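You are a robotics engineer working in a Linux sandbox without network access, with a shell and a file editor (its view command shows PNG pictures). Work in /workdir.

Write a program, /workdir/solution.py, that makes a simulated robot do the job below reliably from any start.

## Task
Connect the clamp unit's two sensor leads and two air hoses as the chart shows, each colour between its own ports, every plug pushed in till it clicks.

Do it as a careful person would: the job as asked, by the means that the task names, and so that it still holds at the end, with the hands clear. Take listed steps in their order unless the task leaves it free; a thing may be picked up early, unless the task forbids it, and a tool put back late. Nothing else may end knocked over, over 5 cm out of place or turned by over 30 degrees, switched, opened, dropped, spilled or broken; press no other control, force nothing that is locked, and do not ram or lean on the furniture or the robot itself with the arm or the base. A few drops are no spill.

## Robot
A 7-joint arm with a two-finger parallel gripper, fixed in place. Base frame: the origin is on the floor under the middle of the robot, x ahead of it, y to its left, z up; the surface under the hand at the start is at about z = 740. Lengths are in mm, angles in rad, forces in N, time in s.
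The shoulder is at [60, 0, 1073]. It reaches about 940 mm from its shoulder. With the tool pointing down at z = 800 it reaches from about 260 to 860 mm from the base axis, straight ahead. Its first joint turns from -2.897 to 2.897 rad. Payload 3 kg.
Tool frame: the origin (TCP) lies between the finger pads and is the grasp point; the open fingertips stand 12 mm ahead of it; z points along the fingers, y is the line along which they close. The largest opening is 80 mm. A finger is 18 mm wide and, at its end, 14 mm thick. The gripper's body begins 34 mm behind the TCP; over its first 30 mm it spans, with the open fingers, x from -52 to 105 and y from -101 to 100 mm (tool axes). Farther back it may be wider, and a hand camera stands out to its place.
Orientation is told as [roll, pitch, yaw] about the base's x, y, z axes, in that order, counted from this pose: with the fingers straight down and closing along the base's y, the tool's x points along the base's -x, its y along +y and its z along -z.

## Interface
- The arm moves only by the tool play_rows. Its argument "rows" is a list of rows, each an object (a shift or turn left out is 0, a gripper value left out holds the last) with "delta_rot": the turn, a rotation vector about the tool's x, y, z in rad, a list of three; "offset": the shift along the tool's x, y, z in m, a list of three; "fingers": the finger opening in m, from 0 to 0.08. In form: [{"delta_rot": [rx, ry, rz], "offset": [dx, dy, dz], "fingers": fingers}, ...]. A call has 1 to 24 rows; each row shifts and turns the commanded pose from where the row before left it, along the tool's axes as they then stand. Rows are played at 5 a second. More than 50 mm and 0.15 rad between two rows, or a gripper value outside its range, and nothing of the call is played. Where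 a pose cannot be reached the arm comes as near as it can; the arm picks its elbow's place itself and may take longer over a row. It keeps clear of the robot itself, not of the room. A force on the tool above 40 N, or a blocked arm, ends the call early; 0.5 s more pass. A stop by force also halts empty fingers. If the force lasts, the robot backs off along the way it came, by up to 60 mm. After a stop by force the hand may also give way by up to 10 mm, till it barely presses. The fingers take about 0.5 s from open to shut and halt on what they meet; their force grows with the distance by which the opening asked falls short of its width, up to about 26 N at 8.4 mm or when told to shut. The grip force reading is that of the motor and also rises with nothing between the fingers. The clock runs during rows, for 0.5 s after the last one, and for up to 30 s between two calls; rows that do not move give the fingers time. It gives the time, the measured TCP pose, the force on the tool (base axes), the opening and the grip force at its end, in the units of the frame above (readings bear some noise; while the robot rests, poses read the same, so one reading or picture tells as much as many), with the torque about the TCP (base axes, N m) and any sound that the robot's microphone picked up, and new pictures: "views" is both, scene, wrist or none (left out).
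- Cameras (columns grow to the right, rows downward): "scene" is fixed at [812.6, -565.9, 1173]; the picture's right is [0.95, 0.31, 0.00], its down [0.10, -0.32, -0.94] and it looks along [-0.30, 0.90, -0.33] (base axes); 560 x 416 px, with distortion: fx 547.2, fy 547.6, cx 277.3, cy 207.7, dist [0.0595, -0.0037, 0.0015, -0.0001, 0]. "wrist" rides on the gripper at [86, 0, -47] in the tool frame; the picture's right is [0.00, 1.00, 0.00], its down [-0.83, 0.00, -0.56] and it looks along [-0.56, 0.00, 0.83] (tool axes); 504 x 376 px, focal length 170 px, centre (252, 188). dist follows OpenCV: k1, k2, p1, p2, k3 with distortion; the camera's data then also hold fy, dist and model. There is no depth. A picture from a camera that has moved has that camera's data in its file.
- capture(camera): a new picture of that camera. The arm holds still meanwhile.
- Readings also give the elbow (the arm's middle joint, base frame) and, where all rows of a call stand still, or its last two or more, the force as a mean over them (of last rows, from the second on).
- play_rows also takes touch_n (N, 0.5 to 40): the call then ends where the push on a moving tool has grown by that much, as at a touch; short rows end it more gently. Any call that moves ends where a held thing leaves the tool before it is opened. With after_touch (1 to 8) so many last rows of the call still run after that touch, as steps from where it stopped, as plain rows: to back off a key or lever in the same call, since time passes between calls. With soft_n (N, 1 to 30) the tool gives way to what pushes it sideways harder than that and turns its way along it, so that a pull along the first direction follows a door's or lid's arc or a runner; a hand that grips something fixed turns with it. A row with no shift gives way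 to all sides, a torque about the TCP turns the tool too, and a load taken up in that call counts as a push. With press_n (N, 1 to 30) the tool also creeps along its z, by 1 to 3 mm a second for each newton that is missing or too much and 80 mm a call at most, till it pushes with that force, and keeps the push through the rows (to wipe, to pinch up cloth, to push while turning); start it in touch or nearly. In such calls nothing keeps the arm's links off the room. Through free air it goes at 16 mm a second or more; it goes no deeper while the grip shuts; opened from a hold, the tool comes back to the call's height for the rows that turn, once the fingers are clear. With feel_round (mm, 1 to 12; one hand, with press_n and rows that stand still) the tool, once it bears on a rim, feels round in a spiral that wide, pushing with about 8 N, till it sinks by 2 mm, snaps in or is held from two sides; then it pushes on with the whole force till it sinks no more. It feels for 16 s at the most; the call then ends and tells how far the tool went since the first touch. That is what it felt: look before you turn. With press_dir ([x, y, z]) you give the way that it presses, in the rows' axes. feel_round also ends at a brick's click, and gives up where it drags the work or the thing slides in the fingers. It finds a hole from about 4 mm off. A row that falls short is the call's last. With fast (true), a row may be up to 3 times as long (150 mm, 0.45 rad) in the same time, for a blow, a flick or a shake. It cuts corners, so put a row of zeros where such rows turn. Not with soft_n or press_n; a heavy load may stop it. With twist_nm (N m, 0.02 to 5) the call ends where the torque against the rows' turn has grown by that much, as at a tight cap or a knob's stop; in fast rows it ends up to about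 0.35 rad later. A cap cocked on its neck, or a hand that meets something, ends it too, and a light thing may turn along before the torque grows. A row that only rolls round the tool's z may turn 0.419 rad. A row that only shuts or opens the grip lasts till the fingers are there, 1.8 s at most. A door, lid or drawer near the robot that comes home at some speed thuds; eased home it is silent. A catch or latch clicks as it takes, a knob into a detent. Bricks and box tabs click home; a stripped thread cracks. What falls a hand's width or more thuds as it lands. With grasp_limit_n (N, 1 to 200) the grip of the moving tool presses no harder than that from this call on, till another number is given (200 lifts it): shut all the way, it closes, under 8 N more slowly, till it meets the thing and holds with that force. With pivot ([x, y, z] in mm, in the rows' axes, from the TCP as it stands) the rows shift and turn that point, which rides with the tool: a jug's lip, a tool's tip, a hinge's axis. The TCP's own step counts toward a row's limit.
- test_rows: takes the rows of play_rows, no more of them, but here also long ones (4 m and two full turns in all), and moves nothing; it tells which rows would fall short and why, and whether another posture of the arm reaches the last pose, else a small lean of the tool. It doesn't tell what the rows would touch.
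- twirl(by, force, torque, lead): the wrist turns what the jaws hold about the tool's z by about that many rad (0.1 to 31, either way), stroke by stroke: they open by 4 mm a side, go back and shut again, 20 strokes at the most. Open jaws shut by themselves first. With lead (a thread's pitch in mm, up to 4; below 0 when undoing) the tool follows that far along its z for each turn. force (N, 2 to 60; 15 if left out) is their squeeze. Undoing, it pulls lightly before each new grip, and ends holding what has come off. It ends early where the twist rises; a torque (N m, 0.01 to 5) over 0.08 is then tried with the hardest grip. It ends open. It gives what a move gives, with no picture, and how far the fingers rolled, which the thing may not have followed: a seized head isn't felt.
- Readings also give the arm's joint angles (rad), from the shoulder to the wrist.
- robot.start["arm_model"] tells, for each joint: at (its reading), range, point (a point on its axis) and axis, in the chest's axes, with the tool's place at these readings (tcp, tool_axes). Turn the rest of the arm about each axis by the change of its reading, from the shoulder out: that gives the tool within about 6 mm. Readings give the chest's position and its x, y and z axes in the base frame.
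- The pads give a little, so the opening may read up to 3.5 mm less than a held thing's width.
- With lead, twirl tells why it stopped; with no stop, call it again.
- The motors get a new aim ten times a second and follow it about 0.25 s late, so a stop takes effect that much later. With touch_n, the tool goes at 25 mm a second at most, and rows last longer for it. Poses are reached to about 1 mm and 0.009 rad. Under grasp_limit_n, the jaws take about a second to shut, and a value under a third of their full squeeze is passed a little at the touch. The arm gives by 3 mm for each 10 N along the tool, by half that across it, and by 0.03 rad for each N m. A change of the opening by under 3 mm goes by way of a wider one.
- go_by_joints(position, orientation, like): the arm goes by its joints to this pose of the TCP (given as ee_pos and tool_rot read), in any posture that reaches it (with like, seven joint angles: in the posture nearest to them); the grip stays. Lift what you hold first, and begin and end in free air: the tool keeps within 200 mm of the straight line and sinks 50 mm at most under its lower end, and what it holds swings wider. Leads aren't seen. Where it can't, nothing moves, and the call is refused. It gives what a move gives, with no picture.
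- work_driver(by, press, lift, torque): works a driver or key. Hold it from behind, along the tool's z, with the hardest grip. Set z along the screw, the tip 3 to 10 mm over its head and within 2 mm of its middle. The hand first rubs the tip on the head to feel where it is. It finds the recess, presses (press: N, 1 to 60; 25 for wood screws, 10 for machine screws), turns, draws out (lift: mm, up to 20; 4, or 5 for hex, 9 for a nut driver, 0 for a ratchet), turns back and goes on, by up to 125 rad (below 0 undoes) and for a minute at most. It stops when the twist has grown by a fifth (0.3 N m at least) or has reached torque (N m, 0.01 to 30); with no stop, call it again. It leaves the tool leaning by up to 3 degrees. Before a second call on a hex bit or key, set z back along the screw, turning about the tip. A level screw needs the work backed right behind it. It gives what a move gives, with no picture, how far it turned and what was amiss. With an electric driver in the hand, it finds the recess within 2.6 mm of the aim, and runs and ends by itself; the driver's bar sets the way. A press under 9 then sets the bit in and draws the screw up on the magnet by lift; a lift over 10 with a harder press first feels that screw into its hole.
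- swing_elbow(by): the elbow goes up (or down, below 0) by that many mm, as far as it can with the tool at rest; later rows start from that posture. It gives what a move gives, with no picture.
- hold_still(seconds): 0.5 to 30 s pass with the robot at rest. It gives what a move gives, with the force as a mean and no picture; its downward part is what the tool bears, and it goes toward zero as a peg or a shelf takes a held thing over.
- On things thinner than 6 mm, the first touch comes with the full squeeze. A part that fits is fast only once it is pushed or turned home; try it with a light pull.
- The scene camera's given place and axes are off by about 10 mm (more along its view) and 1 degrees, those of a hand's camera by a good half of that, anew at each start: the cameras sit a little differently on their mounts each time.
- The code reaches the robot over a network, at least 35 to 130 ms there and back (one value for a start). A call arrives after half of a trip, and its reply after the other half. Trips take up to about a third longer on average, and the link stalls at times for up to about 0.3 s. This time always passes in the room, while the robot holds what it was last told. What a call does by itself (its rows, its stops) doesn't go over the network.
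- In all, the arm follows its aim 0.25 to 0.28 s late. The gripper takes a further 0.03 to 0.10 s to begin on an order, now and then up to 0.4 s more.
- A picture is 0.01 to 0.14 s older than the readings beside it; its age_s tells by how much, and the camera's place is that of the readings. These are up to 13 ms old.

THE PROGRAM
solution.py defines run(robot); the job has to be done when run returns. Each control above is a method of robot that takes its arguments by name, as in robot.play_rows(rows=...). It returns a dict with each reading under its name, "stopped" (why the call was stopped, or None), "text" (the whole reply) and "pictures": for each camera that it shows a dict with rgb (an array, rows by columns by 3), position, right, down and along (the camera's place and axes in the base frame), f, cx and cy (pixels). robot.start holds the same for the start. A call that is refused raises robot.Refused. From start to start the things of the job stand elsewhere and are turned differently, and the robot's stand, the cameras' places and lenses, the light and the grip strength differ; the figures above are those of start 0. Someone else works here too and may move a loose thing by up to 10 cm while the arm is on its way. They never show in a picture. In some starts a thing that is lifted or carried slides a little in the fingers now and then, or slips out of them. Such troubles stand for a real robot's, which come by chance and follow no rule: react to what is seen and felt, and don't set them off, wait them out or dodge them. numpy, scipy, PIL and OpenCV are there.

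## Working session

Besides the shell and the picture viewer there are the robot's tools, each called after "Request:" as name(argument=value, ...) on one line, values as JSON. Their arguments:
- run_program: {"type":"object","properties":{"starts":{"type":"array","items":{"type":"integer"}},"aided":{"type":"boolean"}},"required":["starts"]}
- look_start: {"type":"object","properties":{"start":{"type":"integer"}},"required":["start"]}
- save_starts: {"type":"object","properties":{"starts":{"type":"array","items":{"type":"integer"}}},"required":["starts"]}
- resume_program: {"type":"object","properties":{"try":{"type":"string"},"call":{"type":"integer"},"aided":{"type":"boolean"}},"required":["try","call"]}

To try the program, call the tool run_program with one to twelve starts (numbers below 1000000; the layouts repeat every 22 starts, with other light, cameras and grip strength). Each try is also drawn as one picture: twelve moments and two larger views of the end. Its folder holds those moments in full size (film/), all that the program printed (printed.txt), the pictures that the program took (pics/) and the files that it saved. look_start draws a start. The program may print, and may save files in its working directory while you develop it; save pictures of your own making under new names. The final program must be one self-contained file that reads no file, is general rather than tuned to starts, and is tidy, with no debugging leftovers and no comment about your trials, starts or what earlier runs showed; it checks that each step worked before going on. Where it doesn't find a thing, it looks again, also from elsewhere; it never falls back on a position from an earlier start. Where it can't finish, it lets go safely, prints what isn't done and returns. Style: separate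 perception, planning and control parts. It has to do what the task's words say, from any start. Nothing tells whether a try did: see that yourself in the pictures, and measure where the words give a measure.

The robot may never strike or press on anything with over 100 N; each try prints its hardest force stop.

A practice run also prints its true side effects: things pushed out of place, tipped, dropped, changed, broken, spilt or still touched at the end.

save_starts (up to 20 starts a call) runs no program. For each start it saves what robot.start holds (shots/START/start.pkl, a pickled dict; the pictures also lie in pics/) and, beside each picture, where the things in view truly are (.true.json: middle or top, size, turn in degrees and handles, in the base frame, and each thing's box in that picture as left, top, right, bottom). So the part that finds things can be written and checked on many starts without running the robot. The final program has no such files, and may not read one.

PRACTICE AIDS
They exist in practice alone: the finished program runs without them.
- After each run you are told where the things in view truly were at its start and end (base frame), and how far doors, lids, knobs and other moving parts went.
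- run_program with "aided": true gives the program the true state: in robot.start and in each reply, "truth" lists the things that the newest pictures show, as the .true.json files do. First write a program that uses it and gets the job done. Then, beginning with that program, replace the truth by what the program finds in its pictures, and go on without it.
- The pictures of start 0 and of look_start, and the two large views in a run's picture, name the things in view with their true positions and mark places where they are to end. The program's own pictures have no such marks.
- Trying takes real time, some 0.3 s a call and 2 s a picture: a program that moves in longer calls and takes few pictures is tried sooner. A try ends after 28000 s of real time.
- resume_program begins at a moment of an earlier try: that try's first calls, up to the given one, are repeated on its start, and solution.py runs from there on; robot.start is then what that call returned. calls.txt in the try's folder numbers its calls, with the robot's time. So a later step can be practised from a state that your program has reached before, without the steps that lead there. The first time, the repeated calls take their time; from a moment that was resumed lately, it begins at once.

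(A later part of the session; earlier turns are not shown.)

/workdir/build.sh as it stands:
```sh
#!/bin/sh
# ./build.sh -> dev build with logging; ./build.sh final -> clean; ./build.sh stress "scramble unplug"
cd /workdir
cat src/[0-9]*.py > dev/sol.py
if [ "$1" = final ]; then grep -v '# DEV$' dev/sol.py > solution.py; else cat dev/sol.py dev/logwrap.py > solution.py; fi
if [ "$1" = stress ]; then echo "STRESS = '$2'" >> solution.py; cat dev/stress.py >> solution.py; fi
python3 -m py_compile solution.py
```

```bash
cd /workdir && ./build.sh && cp -r src bak/src_015 && cat src/20_view.py src/50_leads.py
```

```text
# ======================================================================================
# Perception
# ======================================================================================

@dataclass
class View:
    """A picture and its camera, whose axes are right, down and along."""
    rgb: np.ndarray
    camera: Pose
    focal: np.ndarray
    centre: np.ndarray
    radial: tuple = (0.0, 0.0)
    tool: Pose = None
    opening: float = 0.0

    @classmethod
    def of(cls, picture, tool=None, opening=0.0):
        axes = np.array([picture["right"], picture["down"], picture["along"]], float).T
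        camera = Pose(np.array(picture["position"], float), Rotation.from_matrix(axes).as_matrix())
        dist = picture.get("dist")
        return cls(np.asarray(picture["rgb"], np.float32), camera,
                   np.array([picture["f"], picture.get("fy", picture["f"])], float),
                   np.array([picture["cx"], picture["cy"]], float),
                   (0.0, 0.0) if dist is None else (dist[0], dist[1]), tool, opening)

    def mounted(self, mount):
        """The same picture, with the camera at this place on the tool."""
        return replace(self, camera=self.tool.carry(mount))

    def project(self, points):
        local = self.camera.to_local(points)
        flat = local[..., :2] / np.maximum(local[..., 2:], 1e-3)
        r2 = np.minimum((flat ** 2).sum(-1, keepdims=True), 4.0)
        return self.centre + self.focal * flat * (1 + self.radial[0] * r2 + self.radial[1] * r2 ** 2)

    def rays(self, pixels):
        flat = (np.asarray(pixels, float) - self.centre) / self.focal
        flat = flat / (1 + self.radial[0] * (flat ** 2).sum(-1, keepdims=True))
        return np.concatenate([flat, np.ones_like(flat[..., :1])], -1) @ self.camera.axes.T

    def on_plane(self, pixels, point, normal=UP):
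        rays = self.rays(pixels)
        depth = (point - self.camera.origin) @ normal / (rays @ normal)
        return self.camera.origin + rays * depth[..., None]

    def shows(self, pixels, margin=1.0):
        height, width = self.rgb.shape[:2]
        return ((pixels >= margin) & (pixels <= np.array([width, height]) - 1 - margin)).all(-1)

    def sample(self, image, points, method=cv2.INTER_LINEAR):
        """The image's values where a two-dimensional array of points shows; 0 outside."""
        pixels = np.clip(self.project(points), -50, 5000).astype(np.float32)
        return cv2.remap(image, pixels, None, method)


def plane_grid(frame, across, upward, step):
    """Points in a frame's x-z plane, as the rows and columns of a picture."""
    x, z = np.meshgrid(np.arange(across[0], across[1] + step / 2, step),
                       np.arange(upward[0], upward[1] + step / 2, step))
    return frame.to_world(np.stack([x, np.zeros_like(x), z], -1))


def peak_offset(before, peak, after):
    bend = before - 2 * peak + after
    return 0.5 * (before - after) / bend if bend < 0 else 0.0


# ------------------------------------------------------------------------- leads and plugs

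def prism(start, end, section, end_section=None):
    end_section = section if end_section is None else end_section
    return np.r_[np.c_[np.full(len(section), start), section], np.c_[np.full(len(end_section), end), end_section]]


CIRCLE = np.array([[np.cos(a), np.sin(a)] for a in np.linspace(0, 2 * np.pi, 10, endpoint=False)])
SLEEVE = prism(SLEEVE_END, NUT_START, PLUG_SECTION)
NUT = prism(NUT_START, NUT_FRONT, PLUG_SECTION)
BOOT = prism(BOOT_END, SLEEVE_END, 3.0 * CIRCLE, 4.2 * CIRCLE)
TAIL = prism(BOOT_END - 14, BOOT_END, CABLE_RADIUS * CIRCLE)
WHOLE_PLUG = np.r_[SLEEVE, NUT, BOOT]


def depth_inside(view, corners, pixels):
    """How many pixels inside the outline of a convex body each pixel lies."""
    flat = view.project(corners)
    hull = flat[cv2.convexHull(flat.astype(np.float32), returnPoints=False)[:, 0]]
    sides = np.roll(hull, -1, 0) - hull
    inward = sides[:, ::-1] * [-1, 1] / np.maximum(np.linalg.norm(sides, axis=1, keepdims=True), 1e-9)
    return (pixels @ inward.T - (inward * hull).sum(1)).min(1)


def coloured_share(view, plug, pixels):
    """How much of each pixel a plug at this pose would fill with its colour."""
    def cover(part):
        return ramp(depth_inside(view, plug.to_world(part), pixels), -0.9, 0.9)

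    share = np.maximum(np.maximum(cover(SLEEVE), cover(BOOT)), cover(TAIL))
    if plug.to_local(view.camera.origin)[0] > NUT_START:
        share = share * (1 - cover(NUT))
    return share


def pixels_around(view, corners, margin):
    """The pixels within so many mm of a convex body's outline."""
    margin = 1 + margin * view.focal[0] / max(view.camera.to_local(corners.mean(0))[2], 20.0)
    flat = view.project(corners)
    size = np.array(view.rgb.shape[1::-1])
    low, high = np.clip([flat.min(0) - margin, flat.max(0) + margin + 1], 0, size).astype(int)
    pixels = lattice(np.arange(low[0], high[0]), np.arange(low[1], high[1]))
    return pixels[depth_inside(view, corners, pixels) > -margin]


def values_at(image, pixels):
    return image[pixels[:, 1].astype(int), pixels[:, 0].astype(int)]


def overlap(seen, model):
    return float(np.minimum(seen, model).sum() / max(np.maximum(seen, model).sum(), 1.0))


def solve(misfits, start):
    """The least cost of the misfits near a start, and the numbers, of the order of 1, that give it."""
    def shifted(x):
        return misfits(start + x)

    def slopes(x):
        here = shifted(x)
        return np.stack([(shifted(x + 0.01 * step) - here) / 0.01 for step in np.eye(len(x))], axis=1)

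    fit = least_squares(shifted, np.zeros(len(start)), slopes, loss="soft_l1", max_nfev=25, ftol=1e-4)
    return fit.cost, start + fit.x


def fit_outline(view, pixels, seen, guess):
    """Shifts and turns a lying plug so that its outline fits the seen colour; also gives the overlap."""
    def pose(x):
        return guess.nudged([5 * x[0], 5 * x[1], 0, 0, 0, 0.4 * x[2]])

    def misfits(x):
        return np.r_[2 * (coloured_share(view, pose(x), pixels) - seen), x]

    plug = pose(solve(misfits, np.zeros(3))[1])
    return plug, overlap(seen, coloured_share(view, plug, pixels))


@dataclass
class Lead:
    """A lead as it lies: its loose plugs, the cable behind each, and points all over its cable."""
    plugs: list
    cables: list
    covered: int                        # how much of it lies under other leads
    points: np.ndarray
    distance: float                     # of its farthest plug from the camera

    @property
    def merit(self):
        """How well the lead was seen."""
        traced = sum(min(len(cable), 30) for cable in self.cables)
        return 1000 * len(self.plugs) + 3 * traced - self.distance + 0.1 * len(self.points)


def thinned(points, spacing):
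    return points[np.unique(np.round(points[:, :2] / spacing), axis=0, return_index=True)[1]]


def merged(sightings):
    """One lead from several sightings: the plugs of the best, and the cable of all."""
    points = thinned(np.concatenate([lead.points for lead in sightings]), 2.5)
    return replace(max(sightings, key=lambda lead: lead.merit), points=points)


class BenchSight:
    """What a view of the hand's camera shows of the leads that lie on the bench."""

    def __init__(self, view, unit, obstacles):
        self.view, self.unit = view, unit
        self.bench = unit.origin[2] - PORT_HEIGHT
        self.obstacles = obstacles
        self.hand = [Solid.box(view.tool, *box) for box in hand_boxes(view.opening)[:5]]
        height, width = view.rgb.shape[:2]
        probes = lattice(np.arange(4, width, 8), np.arange(4, height, 8))
        front = self.open_bench(probes) & (np.abs(unit.to_local(self.on_bench(probes))[:, 1] + 90) < 120)
        white = np.median(values_at(view.rgb, probes[front] if front.sum() > 30 else probes), axis=0)
        self.strength = colour_maps(view.rgb, np.maximum(white, 1.0))
        self.maps, self.faint_maps = {}, {}
        for colour, image in self.strength.items():
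            rows, columns = np.nonzero(image > 0.25)
            masked = np.zeros_like(image)
            masked[rows, columns] = image[rows, columns] * self.open_bench(np.c_[columns, rows])
            self.maps[colour], self.faint_maps[colour] = ramp(masked, 0.5, 1.5), ramp(masked, 0.25, 1.25)

    def on_bench(self, pixels, height=0.0):
        return self.view.on_plane(pixels, UP * (self.bench + height))

    def open_bench(self, pixels):
        """Which pixels show the bench round the unit, with nothing in the way."""
        rays = self.view.rays(pixels)
        x, y, _ = self.unit.to_local(self.on_bench(pixels)).T
        clear = (rays[:, 2] < -0.1) & (np.abs(x - UNIT_MIDDLE) < 750) & (y > -480) & (y < 230)
        for solid in self.obstacles + self.hand:
            clear &= ~solid.blocks(self.view.camera.origin, rays, 1.5)
        return clear

    def patch(self, colour, corners, margin):
        pixels = pixels_around(self.view, corners, margin)
        pixels = pixels[self.open_bench(pixels)]
        return self.view, pixels, values_at(self.maps[colour], pixels)

    def share(self, colour, points):
        shares = self.view.sample(self.faint_maps[colour], np.reshape(points, (1, -1, 3)))
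        return shares.reshape(np.shape(points)[:-1])

    def plugs(self, colour):
        """The loose plugs of a colour, the surest first."""
        solid = cv2.resize(self.maps[colour], None, fx=2, fy=2) > 0.5
        radius = cv2.distanceTransform(solid.astype(np.uint8), cv2.DIST_L2, 5) / 2
        rows, columns = np.nonzero((radius > 1.4) & (radius >= cv2.dilate(radius, np.ones((5, 5)))))
        seeds = self.on_bench(np.c_[columns, rows] / 2 - 0.25, PLUG_RADIUS)
        sizes = radius[rows, columns] * self.view.camera.to_local(seeds)[:, 2] / self.view.focal[0]
        tried, found = [], []
        for i in np.argsort(-sizes):
            if sizes[i] < 4.3 or len(tried) >= 8:
                break
            if all(np.linalg.norm(seeds[i] - other) > 13 for other in tried):
                tried.append(seeds[i])
                quality, plug = self.plug_at(colour, seeds[i])
                if quality > 0.52:
                    found.append((quality, plug))
        plugs = []
        for _, plug in sorted(found, key=lambda item: -item[0]):
            if all(np.linalg.norm(plug.origin - other.origin) > 13 for other in plugs):
                plugs.append(plug)
        return plugs[:2]

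    def plug_at(self, colour, seed):
        """How well the best plug with its sleeve at the seed and a cable behind it fits, and that plug."""
        view, pixels, seen = self.patch(colour, seed + 26 * np.c_[CIRCLE, np.zeros(len(CIRCLE))], 2)
        if len(pixels) < 30:
            return 0.0, None
        middle = (SLEEVE_END + NUT_START) / 2
        guesses = [lying(seed - middle * heading(yaw), yaw) for yaw in np.linspace(0, 2 * np.pi, 24, endpoint=False)]
        guesses.sort(key=lambda guess: -overlap(seen, coloured_share(view, guess, pixels)))
        distinct = []
        for guess in guesses:
            if all(guess.axes[:, 0] @ other.axes[:, 0] < 0.6 for other in distinct):
                distinct.append(guess)
        best = (0.0, None)
        for guess in distinct[:3]:
            patch = self.patch(colour, guess.to_world(np.r_[WHOLE_PLUG, TAIL * [0.8, 1, 1]]), 4)
            if len(patch[1]) > 20:
                plug, quality = fit_outline(*patch, guess)
                quality += 0.02 * (len(self.cable(colour, plug, 40)[0]) - 8)
                if quality > best[0]:
                    best = (quality, plug)
        return best

    def cable(self, colour, plug, length=CABLE_LENGTH):
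        """Follows a cable from its plug: points 5 mm apart, and how many of them others cover."""
        step, turns = 5.0, np.linspace(-0.5, 0.5, 15)
        point = plug.to_world([BOOT_END, 0, 0])
        yaw = yaw_of(-plug.axes[:, 0])
        points, covered, lost = [], 0, 0
        while len(points) * step < length and lost < 5:
            point[2] = self.bench + max(CABLE_RADIUS, PLUG_RADIUS - 0.6 * len(points))
            bends = yaw + turns[:, None] * [1.0, 1.4, 1.7]
            arcs = point + step * np.cumsum(np.stack([np.cos(bends), np.sin(bends), 0 * bends], -1), axis=1)
            best = np.argmax(self.share(colour, arcs) @ [0.45, 0.35, 0.2] - 0.25 * np.abs(turns))
            offsets = np.arange(-3.0, 3.1, 0.5)
            across = arcs[best, 0] + offsets[:, None] * heading(bends[best, 0] + np.pi / 2)
            shares = self.share(colour, across)
            if shares.max() > 0.15:
                ahead, lost = shares @ across / shares.sum(), 0
            else:
                ahead, lost = arcs[best, 0], lost + 1
            mine = self.share(colour, ahead[None])[0]
            covered += any(self.share(other, ahead[None])[0] > max(mine, 0.3) for other in LEAD_COLOURS)
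            yaw = yaw_of(ahead - point)
            point = ahead
            points.append(point.copy())
        return np.array(points[:len(points) - lost]).reshape(-1, 3), covered

    def cable_points(self, colour, plugs, connected=False):
        """Points of a colour's cable, apart from its plugs. A connected one sags from its ports."""
        rows, columns = np.nonzero(self.faint_maps[colour] > 0.4)
        pixels = np.c_[columns, rows].astype(float)
        for plug in plugs:
            pixels = pixels[depth_inside(self.view, plug.to_world(WHOLE_PLUG), pixels) < -2.0]
        points = self.on_bench(pixels, CABLE_RADIUS + 0.5)
        for _ in range(3 if connected else 0):
            heights = CABLE_RADIUS + (PORT_HEIGHT - CABLE_RADIUS) * ramp(self.unit.to_local(points)[:, 1], -185, -45)
            points = self.on_bench(pixels, heights[:, None])
        x, y, _ = self.unit.to_local(points).T
        return thinned(points[(y < 0) | (np.abs(x - UNIT_MIDDLE) > 200)], 2.5)     # not the feeds behind the unit

    def leads(self, loose):
        """What lies of each lead, given how many loose plugs it has."""
        leads = {}
        for colour, count in loose.items():
            plugs = self.plugs(colour)[:count] if count else []
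            traces = [self.cable(colour, plug) for plug in plugs]
            distance = max([np.linalg.norm(plug.origin - self.view.camera.origin) for plug in plugs], default=0)
            leads[colour] = Lead(plugs, [cable for cable, _ in traces], sum(covered for _, covered in traces),
                                 self.cable_points(colour, plugs, connected=count == 0), distance)
        return leads

    def cable_under(self, colour, tool):
        """The tool's pose, shifted and turned so that the cable under it runs between its fingers."""
        points = self.cable_points(colour, [])
        along, across, _ = at_height(tool_pose(tool.origin, tool_yaw(tool)), self.bench).to_local(points).T
        lines = lattice(np.arange(-12, 12.1, 0.5), np.arange(-0.8, 0.81, 0.04))
        near = np.abs(along) < 14
        gaps = np.abs(across[near] - lines[:, :1] - along[near] * np.tan(lines[:, 1:])) * np.cos(lines[:, 1:])
        votes = ramp(gaps, 4.5, 0.0).sum(1)
        offset, slant = lines[np.argmax(votes - 0.1 * np.abs(lines[:, 0]))]
        if votes.max() < 7:
            return None
        return tool_pose(tool.origin + offset * tool.axes[:, 1], tool_yaw(tool) - slant, tool_pitch(tool))

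    def seat_fit(self, colour, seat):
        """How far out of its port the plug of a colour shows, and the overlap there."""
        pixels = pixels_around(self.view, seat.to_world(WHOLE_PLUG), 2)
        seen = ramp(values_at(self.strength[colour], pixels), 0.5, 1.5)
        fits = [(overlap(seen, coloured_share(self.view, seat.nudged([-out, 0, 0, 0, 0, 0]), pixels)), out)
                for out in np.arange(-3, 14, 0.5)]
        return max(fits)[::-1]


# The faces of a held plug that the hand's camera sees, from far to near: nut, sleeve, bevel, end, boot.
PLUG_FACES = ([prism(start, end, PLUG_SECTION[k:k + 2])
               for start, end in ((NUT_START - 0.8, NUT_FRONT - 0.7), (SLEEVE_END + 1, NUT_START - 0.8))
               for k in range(3)]
              + [prism(SLEEVE_END + 1, SLEEVE_END + 1, PLUG_SECTION),
                 prism(SLEEVE_END, SLEEVE_END, PLUG_SECTION * 6 / 7), BOOT])


def fit_shading(view, guess, tips):
    """Moves a plug so that each of its faces, and each sector round it, is evenly shaded.

    The fit starts from each of the given tips in turn.
    """
    def pose(x):
        return guess.nudged([3 * x[0], 0.5 * x[1], 2 * x[2], 0, 0.15 * x[3], 0])

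    def misfits(x):
        layers, plug = sectors, pose(x)
        for face in PLUG_FACES:
            cover = ramp(depth_inside(view, plug.to_world(face), pixels), -1, 1)[:, None]
            layers = np.c_[layers * (1 - cover), cover]
        layers = np.c_[layers, layers[:, -6:-3] * down[:, None] / 15]     # the fingers shade the sleeve
        shades = np.linalg.solve(layers.T @ layers + 0.01 * np.eye(layers.shape[1]), layers.T @ seen)
        return np.r_[8 * (layers @ shades - seen).ravel(), x]

    pixels = pixels_around(view, guess.to_world(np.r_[SLEEVE, NUT]), 1.5)
    pixels = pixels[depth_inside(view, guess.to_world(TAIL * [1, 1.6, 1.6]), pixels) < 0]
    seen = values_at(view.rgb, pixels)
    seen = seen / max(np.percentile(seen.max(1), 80), 1.0)
    across, down = (pixels - view.project(guess.to_world([-5, 0, 0]))).T
    sectors = np.eye(10)[np.round(np.arctan2(across, down) * 10 / (2 * np.pi)).astype(int) % 10]
    fits = [solve(misfits, np.array([0, 0, 0, tip / 0.15])) for tip in tips]
    return pose(min(fits, key=lambda fit: fit[0])[1])


def held_plug(sight, colour, guess):
    """The pose of the plug between the fingers, which may have slid or tipped, and the overlap."""
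    def overlap_round(plug, margin):
        pixels = pixels_around(sight.view, plug.to_world(WHOLE_PLUG), margin)
        seen = ramp(values_at(sight.strength[colour], pixels), 0.5, 1.5)
        return lambda pose: overlap(seen, coloured_share(sight.view, pose, pixels))

    match = overlap_round(guess, 8)
    slides = lattice(np.arange(-9, 13, 1.5), [0], (-6, -3, 0, 3), [0], np.linspace(-0.42, 0.42, 5), [0])
    merits = [match(guess.nudged(slide)) for slide in slides] - np.abs(slides) @ [0.002, 0, 0.006, 0, 0.05, 0]
    plug = guess.nudged(slides[np.argmax(merits)])
    for tips in ((-0.14, 0, 0.14), (0,)):
        plug = fit_shading(sight.view, plug, tips)
    return plug, overlap_round(plug, 1)(plug)
```

Request:
run_program(starts=[9,15,8,31,37,39,24,23], aided=true)

```text
start 9: the program ran to its end; ended at 1009 s after 290 calls; force stops 0; side effects: none; picture: runs/015_start9/film.png
truly, at the start (base frame, mm): yellow sensor lead middle [246.0, 606.0, 743.0]; yellow sensor plug middle [295.0, 705.0, 747.0], turned -40.0 degrees; yellow sensor plug middle [334.0, 673.0, 747.0], turned -40.0 degrees; green sensor lead middle [428.0, 608.0, 743.0]; green sensor plug middle [420.0, 718.0, 747.0], turned -9.0 degrees; green sensor plug middle [469.0, 711.0, 747.0], turned -9.0 degrees; blue air hose middle [745.0, 307.0, 743.0]; blue air plug middle [847.0, 359.0, 747.0], turned -82.0 degrees; blue air plug middle [854.0, 309.0, 747.0], turned -82.0 degrees; red air hose middle [779.0, 69.0, 743.0]; red air plug middle [825.0, 171.0, 747.0], turned -37.0 degrees; red air plug middle [865.0, 141.0, 747.0], turned -37.0 degrees
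truly, at the end (base frame, mm): yellow sensor lead middle [460.0, 490.0, 768.0]; yellow sensor plug middle [490.0, 600.0, 792.0], turned -45.0 degrees; yellow sensor plug middle [587.0, 503.0, 792.0], turned -45.0 degrees; green sensor lead middle [459.0, 496.0, 770.0]; green sensor plug middle [545.0, 545.0, 792.0], turned 73.0 degrees; green sensor plug middle [514.0, 576.0, 792.0], turned -44.0 degrees; blue air hose middle [622.0, 329.0, 769.0]; blue air plug middle [639.0, 453.0, 792.0], turned -45.0 degrees; blue air plug middle [734.0, 358.0, 792.0], turned -45.0 degrees; red air hose middle [542.0, 449.0, 803.0]; red air plug middle [693.0, 399.0, 792.0], turned -45.0 degrees; red air plug middle [408.0, 529.0, 766.0], turned 139.0 degrees; wiring chart middle [774.0, 742.0, 873.0], turned -60.0 degrees
Setback: the cable is not where it was
Setback: the cable is not where it was
Setback: no way was found to a plug of the red lead
Setback: the cable is not where it was
Setback: no way was found to a plug of the red lead
Setback: no way was found to a plug of the red lead
Setback: no way was found to a plug of the red lead
Setback: the cable is not where it was
Setback: the cable is not where it was
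Setback: no way was found to a plug of the red lead
Not done: red to valve B

start 15: the program ran to its end; ended at 578 s after 186 calls; force stops 0; side effects: none; picture: runs/015_start15/film.png
truly, at the start (base frame, mm): yellow sensor lead middle [226.0, 464.0, 743.0]; yellow sensor plug middle [293.0, 554.0, 747.0], turned -50.0 degrees; yellow sensor plug middle [325.0, 511.0, 747.0], turned -46.0 degrees; green sensor lead middle [316.0, 485.0, 744.0]; green sensor plug middle [381.0, 572.0, 747.0], turned -51.0 degrees; green sensor plug middle [415.0, 537.0, 747.0], turned -49.0 degrees; blue air hose middle [553.0, 126.0, 743.0]; blue air plug middle [647.0, 188.0, 747.0], turned -69.0 degrees; blue air plug middle [664.0, 141.0, 747.0], turned -70.0 degrees; red air hose middle [742.0, -7.0, 743.0]; red air plug middle [783.0, 97.0, 747.0], turned -35.0 degrees; red air plug middle [824.0, 69.0, 747.0], turned -35.0 degrees
truly, at the end (base frame, mm): yellow sensor lead middle [391.0, 345.0, 768.0]; yellow sensor plug middle [419.0, 459.0, 792.0], turned -45.0 degrees; yellow sensor plug middle [517.0, 361.0, 792.0], turned -45.0 degrees; green sensor lead middle [391.0, 348.0, 771.0]; green sensor plug middle [474.0, 404.0, 792.0], turned -142.0 degrees; green sensor plug middle [443.0, 435.0, 792.0], turned -45.0 degrees; blue air hose middle [543.0, 192.0, 768.0]; blue air plug middle [569.0, 312.0, 792.0], turned -45.0 degrees; blue air plug middle [664.0, 217.0, 792.0], turned -45.0 degrees; red air hose middle [533.0, 197.0, 769.0]; red air plug middle [593.0, 288.0, 792.0], turned -45.0 degrees; red air plug middle [622.0, 258.0, 792.0], turned -45.0 degrees; wiring chart middle [683.0, 516.0, 873.0], turned -38.0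 degrees
All eight plugs have clicked into their ports.

start 8: the program ran to its end; ended at 648 s after 203 calls; force stops 0; side effects: none; picture: runs/015_start8/film.png
truly, at the start (base frame, mm): yellow sensor lead middle [415.0, 549.0, 743.0]; yellow sensor plug middle [426.0, 659.0, 747.0], turned -19.0 degrees; yellow sensor plug middle [473.0, 643.0, 747.0], turned -19.0 degrees; green sensor lead middle [306.0, 459.0, 743.0]; green sensor plug middle [406.0, 505.0, 747.0], turned -78.0 degrees; green sensor plug middle [416.0, 457.0, 747.0], turned -78.0 degrees; blue air hose middle [613.0, 69.0, 743.0]; blue air plug middle [697.0, 143.0, 747.0], turned -61.0 degrees; blue air plug middle [721.0, 99.0, 747.0], turned -61.0 degrees; red air hose middle [795.0, 177.0, 743.0]; red air plug middle [880.0, 252.0, 747.0], turned -63.0 degrees; red air plug middle [903.0, 207.0, 747.0], turned -63.0 degrees
truly, at the end (base frame, mm): yellow sensor lead middle [465.0, 342.0, 770.0]; yellow sensor plug middle [490.0, 459.0, 792.0], turned -45.0 degrees; yellow sensor plug middle [587.0, 361.0, 792.0], turned -45.0 degrees; green sensor lead middle [459.0, 344.0, 765.0]; green sensor plug middle [514.0, 435.0, 792.0], turned -45.0 degrees; green sensor plug middle [545.0, 404.0, 792.0], turned -45.0 degrees; blue air hose middle [613.0, 192.0, 768.0]; blue air plug middle [640.0, 311.0, 792.0], turned -45.0 degrees; blue air plug middle [734.0, 217.0, 792.0], turned -46.0 degrees; red air hose middle [609.0, 194.0, 770.0]; red air plug middle [664.0, 287.0, 792.0], turned -45.0 degrees; red air plug middle [693.0, 258.0, 792.0], turned -45.0 degrees; wiring chart middle [790.0, 599.0, 873.0], turned -36.0 degrees
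All eight plugs have clicked into their ports.

start 31: the program ran to its end; ended at 642 s after 198 calls; force stops 0; side effects: none; picture: runs/015_start31/film.png
truly, at the start (base frame, mm): yellow sensor lead middle [246.0, 606.0, 743.0]; yellow sensor plug middle [295.0, 705.0, 747.0], turned -40.0 degrees; yellow sensor plug middle [334.0, 673.0, 747.0], turned -40.0 degrees; green sensor lead middle [428.0, 608.0, 743.0]; green sensor plug middle [420.0, 718.0, 747.0], turned -9.0 degrees; green sensor plug middle [469.0, 711.0, 747.0], turned -9.0 degrees; blue air hose middle [745.0, 307.0, 743.0]; blue air plug middle [847.0, 359.0, 747.0], turned -82.0 degrees; blue air plug middle [854.0, 309.0, 747.0], turned -82.0 degrees; red air hose middle [779.0, 69.0, 743.0]; red air plug middle [825.0, 171.0, 747.0], turned -37.0 degrees; red air plug middle [865.0, 141.0, 747.0], turned -37.0 degrees
truly, at the end (base frame, mm): yellow sensor lead middle [464.0, 481.0, 775.0]; yellow sensor plug middle [490.0, 600.0, 792.0], turned -45.0 degrees; yellow sensor plug middle [587.0, 503.0, 792.0], turned -45.0 degrees; green sensor lead middle [463.0, 489.0, 770.0]; green sensor plug middle [545.0, 545.0, 792.0], turned -49.0 degrees; green sensor plug middle [514.0, 576.0, 792.0], turned -45.0 degrees; blue air hose middle [624.0, 327.0, 768.0]; blue air plug middle [639.0, 453.0, 792.0], turned -45.0 degrees; blue air plug middle [734.0, 358.0, 792.0], turned -45.0 degrees; red air hose middle [603.0, 340.0, 769.0]; red air plug middle [664.0, 429.0, 792.0], turned -45.0 degrees; red air plug middle [693.0, 399.0, 792.0], turned -45.0 degrees; wiring chart middle [774.0, 742.0, 873.0], turned -60.0 degrees
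All eight plugs have clicked into their ports.

start 37: the program ran to its end; ended at 554 s after 174 calls; force stops 0; side effects: none; picture: runs/015_start37/film.png
truly, at the start (base frame, mm): yellow sensor lead middle [226.0, 464.0, 743.0]; yellow sensor plug middle [293.0, 554.0, 747.0], turned -50.0 degrees; yellow sensor plug middle [325.0, 511.0, 747.0], turned -46.0 degrees; green sensor lead middle [316.0, 485.0, 744.0]; green sensor plug middle [381.0, 572.0, 747.0], turned -51.0 degrees; green sensor plug middle [415.0, 537.0, 747.0], turned -49.0 degrees; blue air hose middle [553.0, 126.0, 743.0]; blue air plug middle [647.0, 188.0, 747.0], turned -69.0 degrees; blue air plug middle [664.0, 141.0, 747.0], turned -70.0 degrees; red air hose middle [742.0, -7.0, 743.0]; red air plug middle [783.0, 97.0, 747.0], turned -35.0 degrees; red air plug middle [824.0, 69.0, 747.0], turned -35.0 degrees
truly, at the end (base frame, mm): yellow sensor lead middle [392.0, 344.0, 768.0]; yellow sensor plug middle [419.0, 459.0, 792.0], turned -45.0 degrees; yellow sensor plug middle [517.0, 361.0, 792.0], turned -45.0 degrees; green sensor lead middle [392.0, 346.0, 771.0]; green sensor plug middle [474.0, 404.0, 792.0], turned -125.0 degrees; green sensor plug middle [443.0, 434.0, 792.0], turned -44.0 degrees; blue air hose middle [544.0, 192.0, 768.0]; blue air plug middle [569.0, 312.0, 792.0], turned -45.0 degrees; blue air plug middle [664.0, 217.0, 792.0], turned -45.0 degrees; red air hose middle [533.0, 198.0, 769.0]; red air plug middle [593.0, 287.0, 792.0], turned -45.0 degrees; red air plug middle [623.0, 258.0, 792.0], turned -45.0 degrees; wiring chart middle [683.0, 516.0, 873.0], turned -38.0 degrees
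All eight plugs have clicked into their ports.

start 39: the program ran to its end; ended at 627 s after 192 calls; force stops 0; side effects: none; picture: runs/015_start39/film.png
truly, at the start (base frame, mm): yellow sensor lead middle [265.0, 559.0, 745.0]; yellow sensor plug middle [272.0, 669.0, 747.0], turned -17.0 degrees; yellow sensor plug middle [320.0, 655.0, 747.0], turned -17.0 degrees; green sensor lead middle [268.0, 567.0, 744.0]; green sensor plug middle [370.0, 606.0, 747.0], turned -83.0 degrees; green sensor plug middle [379.0, 557.0, 747.0], turned -83.0 degrees; blue air hose middle [551.0, 26.0, 743.0]; blue air plug middle [632.0, 104.0, 747.0], turned -59.0 degrees; blue air plug middle [658.0, 61.0, 747.0], turned -59.0 degrees; red air hose middle [846.0, -11.0, 743.0]; red air plug middle [836.0, 101.0, 747.0], turned -8.0 degrees; red air plug middle [886.0, 94.0, 747.0], turned -8.0 degrees; wiring chart middle [718.0, 419.0, 873.0], turned -51.0 degrees
truly, at the end (base frame, mm): yellow sensor lead middle [370.0, 305.0, 772.0]; yellow sensor plug middle [481.0, 326.0, 792.0], turned 156.0 degrees; yellow sensor plug middle [384.0, 423.0, 792.0], turned -45.0 degrees; green sensor lead middle [350.0, 311.0, 768.0]; green sensor plug middle [408.0, 399.0, 792.0], turned -45.0 degrees; green sensor plug middle [439.0, 368.0, 792.0], turned -45.0 degrees; blue air hose middle [510.0, 156.0, 768.0]; blue air plug middle [533.0, 276.0, 792.0], turned -46.0 degrees; blue air plug middle [628.0, 181.0, 792.0], turned -45.0 degrees; red air hose middle [497.0, 163.0, 768.0]; red air plug middle [558.0, 252.0, 792.0], turned -45.0 degrees; red air plug middle [587.0, 222.0, 792.0], turned -45.0 degrees; wiring chart middle [718.0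, 419.0, 873.0], turned -51.0 degrees
All eight plugs have clicked into their ports.

start 24: the program ran to its end; ended at 499 s after 149 calls; force stops 0; side effects: none; picture: runs/015_start24/film.png
truly, at the start (base frame, mm): yellow sensor lead middle [172.0, 462.0, 744.0]; yellow sensor plug middle [221.0, 563.0, 747.0], turned -35.0 degrees; yellow sensor plug middle [249.0, 537.0, 747.0], turned -35.0 degrees; green sensor lead middle [227.0, 433.0, 744.0]; green sensor plug middle [316.0, 499.0, 747.0], turned -65.0 degrees; green sensor plug middle [334.0, 454.0, 747.0], turned -68.0 degrees; blue air hose middle [484.0, 82.0, 743.0]; blue air plug middle [584.0, 132.0, 747.0], turned -76.0 degrees; blue air plug middle [596.0, 84.0, 747.0], turned -76.0 degrees; red air hose middle [703.0, -112.0, 743.0]; red air plug middle [752.0, -11.0, 747.0], turned -39.0 degrees; red air plug middle [791.0, -43.0, 747.0], turned -39.0 degrees
truly, at the end (base frame, mm): yellow sensor lead middle [353.0, 315.0, 767.0]; yellow sensor plug middle [384.0, 423.0, 792.0], turned -45.0 degrees; yellow sensor plug middle [481.0, 326.0, 792.0], turned -45.0 degrees; green sensor lead middle [351.0, 323.0, 770.0]; green sensor plug middle [439.0, 368.0, 792.0], turned -126.0 degrees; green sensor plug middle [408.0, 399.0, 792.0], turned -44.0 degrees; blue air hose middle [508.0, 157.0, 768.0]; blue air plug middle [533.0, 276.0, 792.0], turned -45.0 degrees; blue air plug middle [628.0, 182.0, 792.0], turned -45.0 degrees; red air hose middle [497.0, 163.0, 769.0]; red air plug middle [557.0, 252.0, 792.0], turned -45.0 degrees; red air plug middle [587.0, 222.0, 792.0], turned -45.0 degrees; wiring chart middle [740.0, 416.0, 873.0], turned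 -39.0 degrees
All eight plugs have clicked into their ports.

start 23: the program ran to its end; ended at 526 s after 163 calls; force stops 0; side effects: none; picture: runs/015_start23/film.png
truly, at the start (base frame, mm): yellow sensor lead middle [130.0, 620.0, 743.0]; yellow sensor plug middle [210.0, 697.0, 747.0], turned -59.0 degrees; yellow sensor plug middle [236.0, 653.0, 747.0], turned -59.0 degrees; green sensor lead middle [180.0, 428.0, 743.0]; green sensor plug middle [268.0, 495.0, 747.0], turned -66.0 degrees; green sensor plug middle [289.0, 449.0, 747.0], turned -66.0 degrees; blue air hose middle [613.0, -12.0, 744.0]; blue air plug middle [618.0, 100.0, 747.0], turned -14.0 degrees; blue air plug middle [665.0, 89.0, 747.0], turned -17.0 degrees; red air hose middle [662.0, 0.0, 743.0]; red air plug middle [750.0, 70.0, 747.0], turned -65.0 degrees; red air plug middle [771.0, 24.0, 747.0], turned -63.0 degrees; wiring chart middle [694.0, 468.0, 873.0], turned -63.0 degrees
truly, at the end (base frame, mm): yellow sensor lead middle [325.0, 339.0, 771.0]; yellow sensor plug middle [348.0, 459.0, 793.0], turned -45.0 degrees; yellow sensor plug middle [446.0, 361.0, 792.0], turned -45.0 degrees; green sensor lead middle [315.0, 345.0, 768.0]; green sensor plug middle [373.0, 435.0, 792.0], turned -44.0 degrees; green sensor plug middle [403.0, 404.0, 792.0], turned -45.0 degrees; blue air hose middle [472.0, 194.0, 765.0]; blue air plug middle [498.0, 312.0, 792.0], turned -45.0 degrees; blue air plug middle [592.0, 217.0, 791.0], turned -46.0 degrees; red air hose middle [463.0, 197.0, 768.0]; red air plug middle [522.0, 288.0, 792.0], turned -45.0 degrees; red air plug middle [552.0, 258.0, 792.0], turned -45.0 degrees; wiring chart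 middle [694.0, 468.0, 873.0], turned -63.0 degrees
All eight plugs have clicked into their ports.
```

```bash
cd /workdir; grep -n "" runs/015_start9/notes.txt | tail -120 | cut -c1-230; cat dev/show.py
```

```text
1:10 calibration lock=0.74 misfit=0.17 count=8 unit=[499.9,610.5,792.3]
2:11 chart score=0.99 read=True
3:14 ends colour=green at=(-133,20,36d) (-92,50,34d) covered=0 step=Drag cost=78.86 landing=None port=
4:14 ends colour=yellow at=(-162,-72,5d) (-211,-77,6d) covered=0 step=Grasp cost=41.06 landing=[250.0,-135.0] port=sensor 1
5:14 chosen colour=green
6:16 cable shift=0.00 turn=0.04
7:21 pinch short=-0.23 width=2.20 pitch=0.00 at=(1,-77,18d) to=(-124,-177,-33d)
8:26 ends colour=green at=(-83,-26,-15d) (-129,-10,-11d) covered=0 step=Grasp cost=30.81 landing=[280.0,-135.0] port=sensor 2
9:26 ends colour=yellow at=(-162,-69,0d) (-211,-77,6d) covered=0 step=Grasp cost=30.45 landing=[250.0,-135.0] port=sensor 1
10:26 chosen colour=green
11:28 close off=[-0.6,0.8,0.0] turn=0.01 cost=0.00 pitch=0.00
12:33 grip width=13.30
13:37 hold quality=0.93 moved=[-1.2,0.2,-0.1] tip=2.27 width=13.30
14:39 push clicked=True miss=[0.0,-0.4,0.2]
15:40 pull stopped=True moved=0.07
16:45 ends colour=green at=(211,-156,-94d) covered=0 step=Grasp cost=0.00 landing=None port=hub 1
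17:45 ends colour=yellow at=(-212,-76,6d) (-163,-68,1d) covered=0 step=Grasp cost=51.31 landing=[-110.0,-135.0] port=hub 3
18:45 chosen colour=green
19:47 close off=[-0.8,0.8,0.0] turn=0.01 cost=0.00 pitch=0.00
20:52 grip width=13.20
21:54 hold quality=0.93 moved=[-1.4,0.4,0.2] tip=-0.68 width=13.20
22:56 push clicked=True miss=[-0.6,-0.5,0.5]
23:57 pull stopped=True moved=0.00
24:61 ends colour=yellow at=(-212,-76,6d) (-163,-68,1d) covered=0 step=Grasp cost=0.00 landing=None port=hub 3
25:61 chosen colour=yellow
26:63 close off=[-1.6,-0.2,0.0] turn=-0.01 cost=0.00 pitch=0.00
27:68 grip width=13.30
28:70 hold quality=0.90 moved=[0.1,0.2,0.0] tip=2.94 width=13.20
29:72 push clicked=True miss=[0.0,0.7,0.1]
30:73 pull stopped=True moved=0.00
31:77 ends colour=yellow at=(-114,-126,77d) covered=0 step=Grasp cost=0.00 landing=None port=sensor 1
32:77 chosen colour=yellow
33:79 close off=[-0.6,0.2,0.0] turn=-0.01 cost=0.00 pitch=0.00
34:84 grip width=13.30
35:86 hold quality=0.92 moved=[-1.1,0.4,0.1] tip=-0.42 width=13.20
36:88 push clicked=True miss=[0.2,-0.6,0.0]
37:89 pull stopped=True moved=0.07
38:95 ends colour=red at=(591,-75,6d) (541,-82,8d) covered=0 step=Grasp cost=50.31 landing=[-50.0,-110.0] port=cylinder 1
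39:95 ends colour=blue at=(463,37,-37d) (422,67,-34d) covered=0 step=Drag cost=198.41 landing=None port=
40:95 chosen colour=red
41:97 close off=[-0.3,0.6,0.0] turn=0.01 cost=0.00 pitch=0.00
42:102 grip width=13.00
43:106 hold quality=0.93 moved=[1.2,0.2,-0.2] tip=4.28 width=12.90
44:108 push clicked=False miss=[1.2,-12.0,-2.8]
45:109 feel clicked=True miss=[-0.1,1.1,0.0]
46:110 pull stopped=True moved=0.07
47:115 ends colour=red at=(-18,-120,-125d) covered=0 step=Drag cost=350.86 landing=None port=
48:115 ends colour=blue at=(422,67,-35d) (463,37,-37d) covered=0 step=Drag cost=173.73 landing=None port=
49:115 chosen colour=red
50:118 trouble text=the cable is not where it was
51:124 ends colour=red at=(-20,-121,-129d) covered=0 step=NoneType cost=None landing=None port=
52:124 ends colour=blue at=(462,37,-35d) (423,67,-35d) covered=0 step=Drag cost=175.27 landing=None port=
53:124 chosen colour=blue
54:126 cable shift=-1.00 turn=0.04
55:131 pinch short=0.67 width=3.30 pitch=0.00 at=(346,-100,41d) to=(364,-162,51d)
56:137 ends colour=red at=(-18,-120,-126d) covered=0 step=NoneType cost=None landing=None port=
57:137 ends colour=blue at=(399,16,-26d) (445,-8,-20d) covered=0 step=Drag cost=120.15 landing=None port=
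58:137 chosen colour=blue
59:139 cable shift=0.00 turn=0.04
60:144 pinch short=-0.73 width=2.30 pitch=0.00 at=(428,-64,-7d) to=(428,-129,2d)
61:150 ends colour=red at=(-17,-120,-124d) covered=0 step=Drag cost=408.18 landing=None port=
62:150 ends colour=blue at=(395,-10,-19d) (447,-57,-26d) covered=0 step=Drag cost=54.27 landing=None port=
63:150 chosen colour=blue
64:152 cable shift=0.00 turn=-0.16
65:157 pinch short=-0.62 width=2.10 pitch=-0.12 at=(378,-71,4d) to=(378,-191,17d)
66:163 ends colour=red at=(-20,-120,-127d) covered=0 step=NoneType cost=None landing=None port=
67:163 ends colour=blue at=(443,-86,-1d) (362,-122,11d) covered=0 step=Grasp cost=0.00 landing=None port=valve A
68:163 chosen colour=blue
69:165 close off=[-0.2,0.4,0.0] turn=-0.01 cost=0.00 pitch=0.00
70:170 grip width=13.20
71:172 hold quality=0.89 moved=[-0.1,0.1,-0.1] tip=0.58 width=13.20
72:174 push clicked=True miss=[0.2,0.5,-0.2]
73:175 pull stopped=True moved=0.07
74:179 ends colour=red at= covered=0 step=NoneType cost=None landing=None port=
75:179 ends colour=blue at=(433,-84,-61d) covered=0 step=Drag cost=42.39 landing=None port=
76:179 chosen colour=blue
77:181 cable shift=-0.50 turn=-0.20
78:186 pinch short=-0.83 width=1.90 pitch=0.00 at=(383,-114,-51d) to=(434,-155,21d)
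79:191 ends colour=red at= covered=0 step=NoneType cost=None landing=None port=
80:191 ends colour=blue at=(455,-109,-51d) covered=0 step=Grasp cost=0.00 landing=None port=cylinder 2
81:191 chosen colour=blue
82:193 close off=[-0.4,0.1,0.0] turn=-0.01 cost=0.00 pitch=0.00
83:198 grip width=13.20
84:200 hold quality=0.94 moved=[0.1,0.2,-4.7] tip=4.95 width=12.80
85:202 push clicked=False miss=[0.4,-11.7,-1.7]
86:203 feel clicked=True miss=[0.1,0.9,0.6]
87:204 pull stopped=True moved=0.07
88:208 ends colour=red at=(-17,-118,-121d) covered=1 step=Drag cost=370.85 landing=None port=
89:208 chosen colour=red
90:211 trouble text=the cable is not where it was
91:216 ends colour=red at=(-21,-120,-127d) covered=1 step=NoneType cost=None landing=None port=
92:216 trouble text=no way was found to a plug of the red lead
93:223 ends colour=red at=(-1,-120,108d) covered=0 step=Drag cost=227.64 landing=None port=
94:223 chosen colour=red
95:226 trouble text=the cable is not where it was
96:234 ends colour=red at=(-1,-120,109d) covered=0 step=NoneType cost=None landing=None port=
97:234 trouble text=no way was found to a plug of the red lead
98:242 ends colour=red at=(-5,-113,154d) covered=0 step=NoneType cost=None landing=None port=
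99:242 trouble text=no way was found to a plug of the red lead
100:252 ends colour=red at=(-5,-114,154d) covered=0 step=NoneType cost=None landing=None port=
101:252 trouble text=no way was found to a plug of the red lead
102:262 ends colour=red at=(-5,-114,153d) covered=0 step=Drag cost=313.98 landing=None port=
103:262 chosen colour=red
104:264 trouble text=the cable is not where it was
105:274 ends colour=red at=(-5,-114,154d) covered=0 step=Drag cost=368.07 landing=None port=
106:274 chosen colour=red
107:276 trouble text=the cable is not where it was
108:286 ends colour=red at=(-5,-114,155d) covered=0 step=NoneType cost=None landing=None port=
109:286 trouble text=no way was found to a plug of the red lead
110:290 end real=867.03 cpu=172.26 sim=1009.10
from logs import *
W={'yellow':['sensor 1','hub 3'],'green':['sensor 2','hub 1'],'red':['valve B','cylinder 1'],'blue':['valve A','cylinder 2']}
def load_run(name):
    L=readlog(name); K=pickle.load(open(f'/workdir/runs/{name}/kept.pkl','rb'))
    def un(v):
        if isinstance(v,tuple) and v and isinstance(v[0],str) and v[0]=='pose': return Pose(v[1],v[2])
        if isinstance(v,list): return [un(x) for x in v]
        return v
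    K=[(i,w,un(v)) for i,w,v in K]
    mount,unit,chart=[v for i,w,v in K if w=='site'][0]
    return L,K,mount,Site(unit,chart,W)
def calls(name,a,b):
    L,K,mount,site=load_run(name)
    for i in range(a,b+1):
        n,kw,r,st=L[i]
        if 'ee_pos' not in r: print(i,n,r); continue
        print(i,[s for s in st if s not in('play','try_move','move','look','sight','run','call')][:2],{k:v for k,v in kw.items() if k not in('rows','views','press_dir')},len(kw.get('rows',[])),site.unit.to_local(r['ee_pos']).round(1),'F',(np.array(r['wrist_force'])@site.unit.axes).round(1),r['grip_width'],r.get('heard') or '',(r['stopped'] or '')[:60])
def pics(name,idx,n=3,k=1,crop=None,out='v/a.png'):
    L,K,mount,site=load_run(name); ims=[]
    for v in wviews(L,mount):
        if v.call in idx:
            im=u8(v.rgb)
            if crop: im=im[crop[1]:crop[3],crop[0]:crop[2]]
            ims.append(label(up(im,k),v.call))
    save(out,grid(ims,n))
if __name__=='__main__':
    if sys.argv[1]=='c': calls(sys.argv[2],int(sys.argv[3]),int(sys.argv[4]))
    else: pics(sys.argv[2],eval(sys.argv[3]),*[eval(a) for a in sys.argv[4:]])
```

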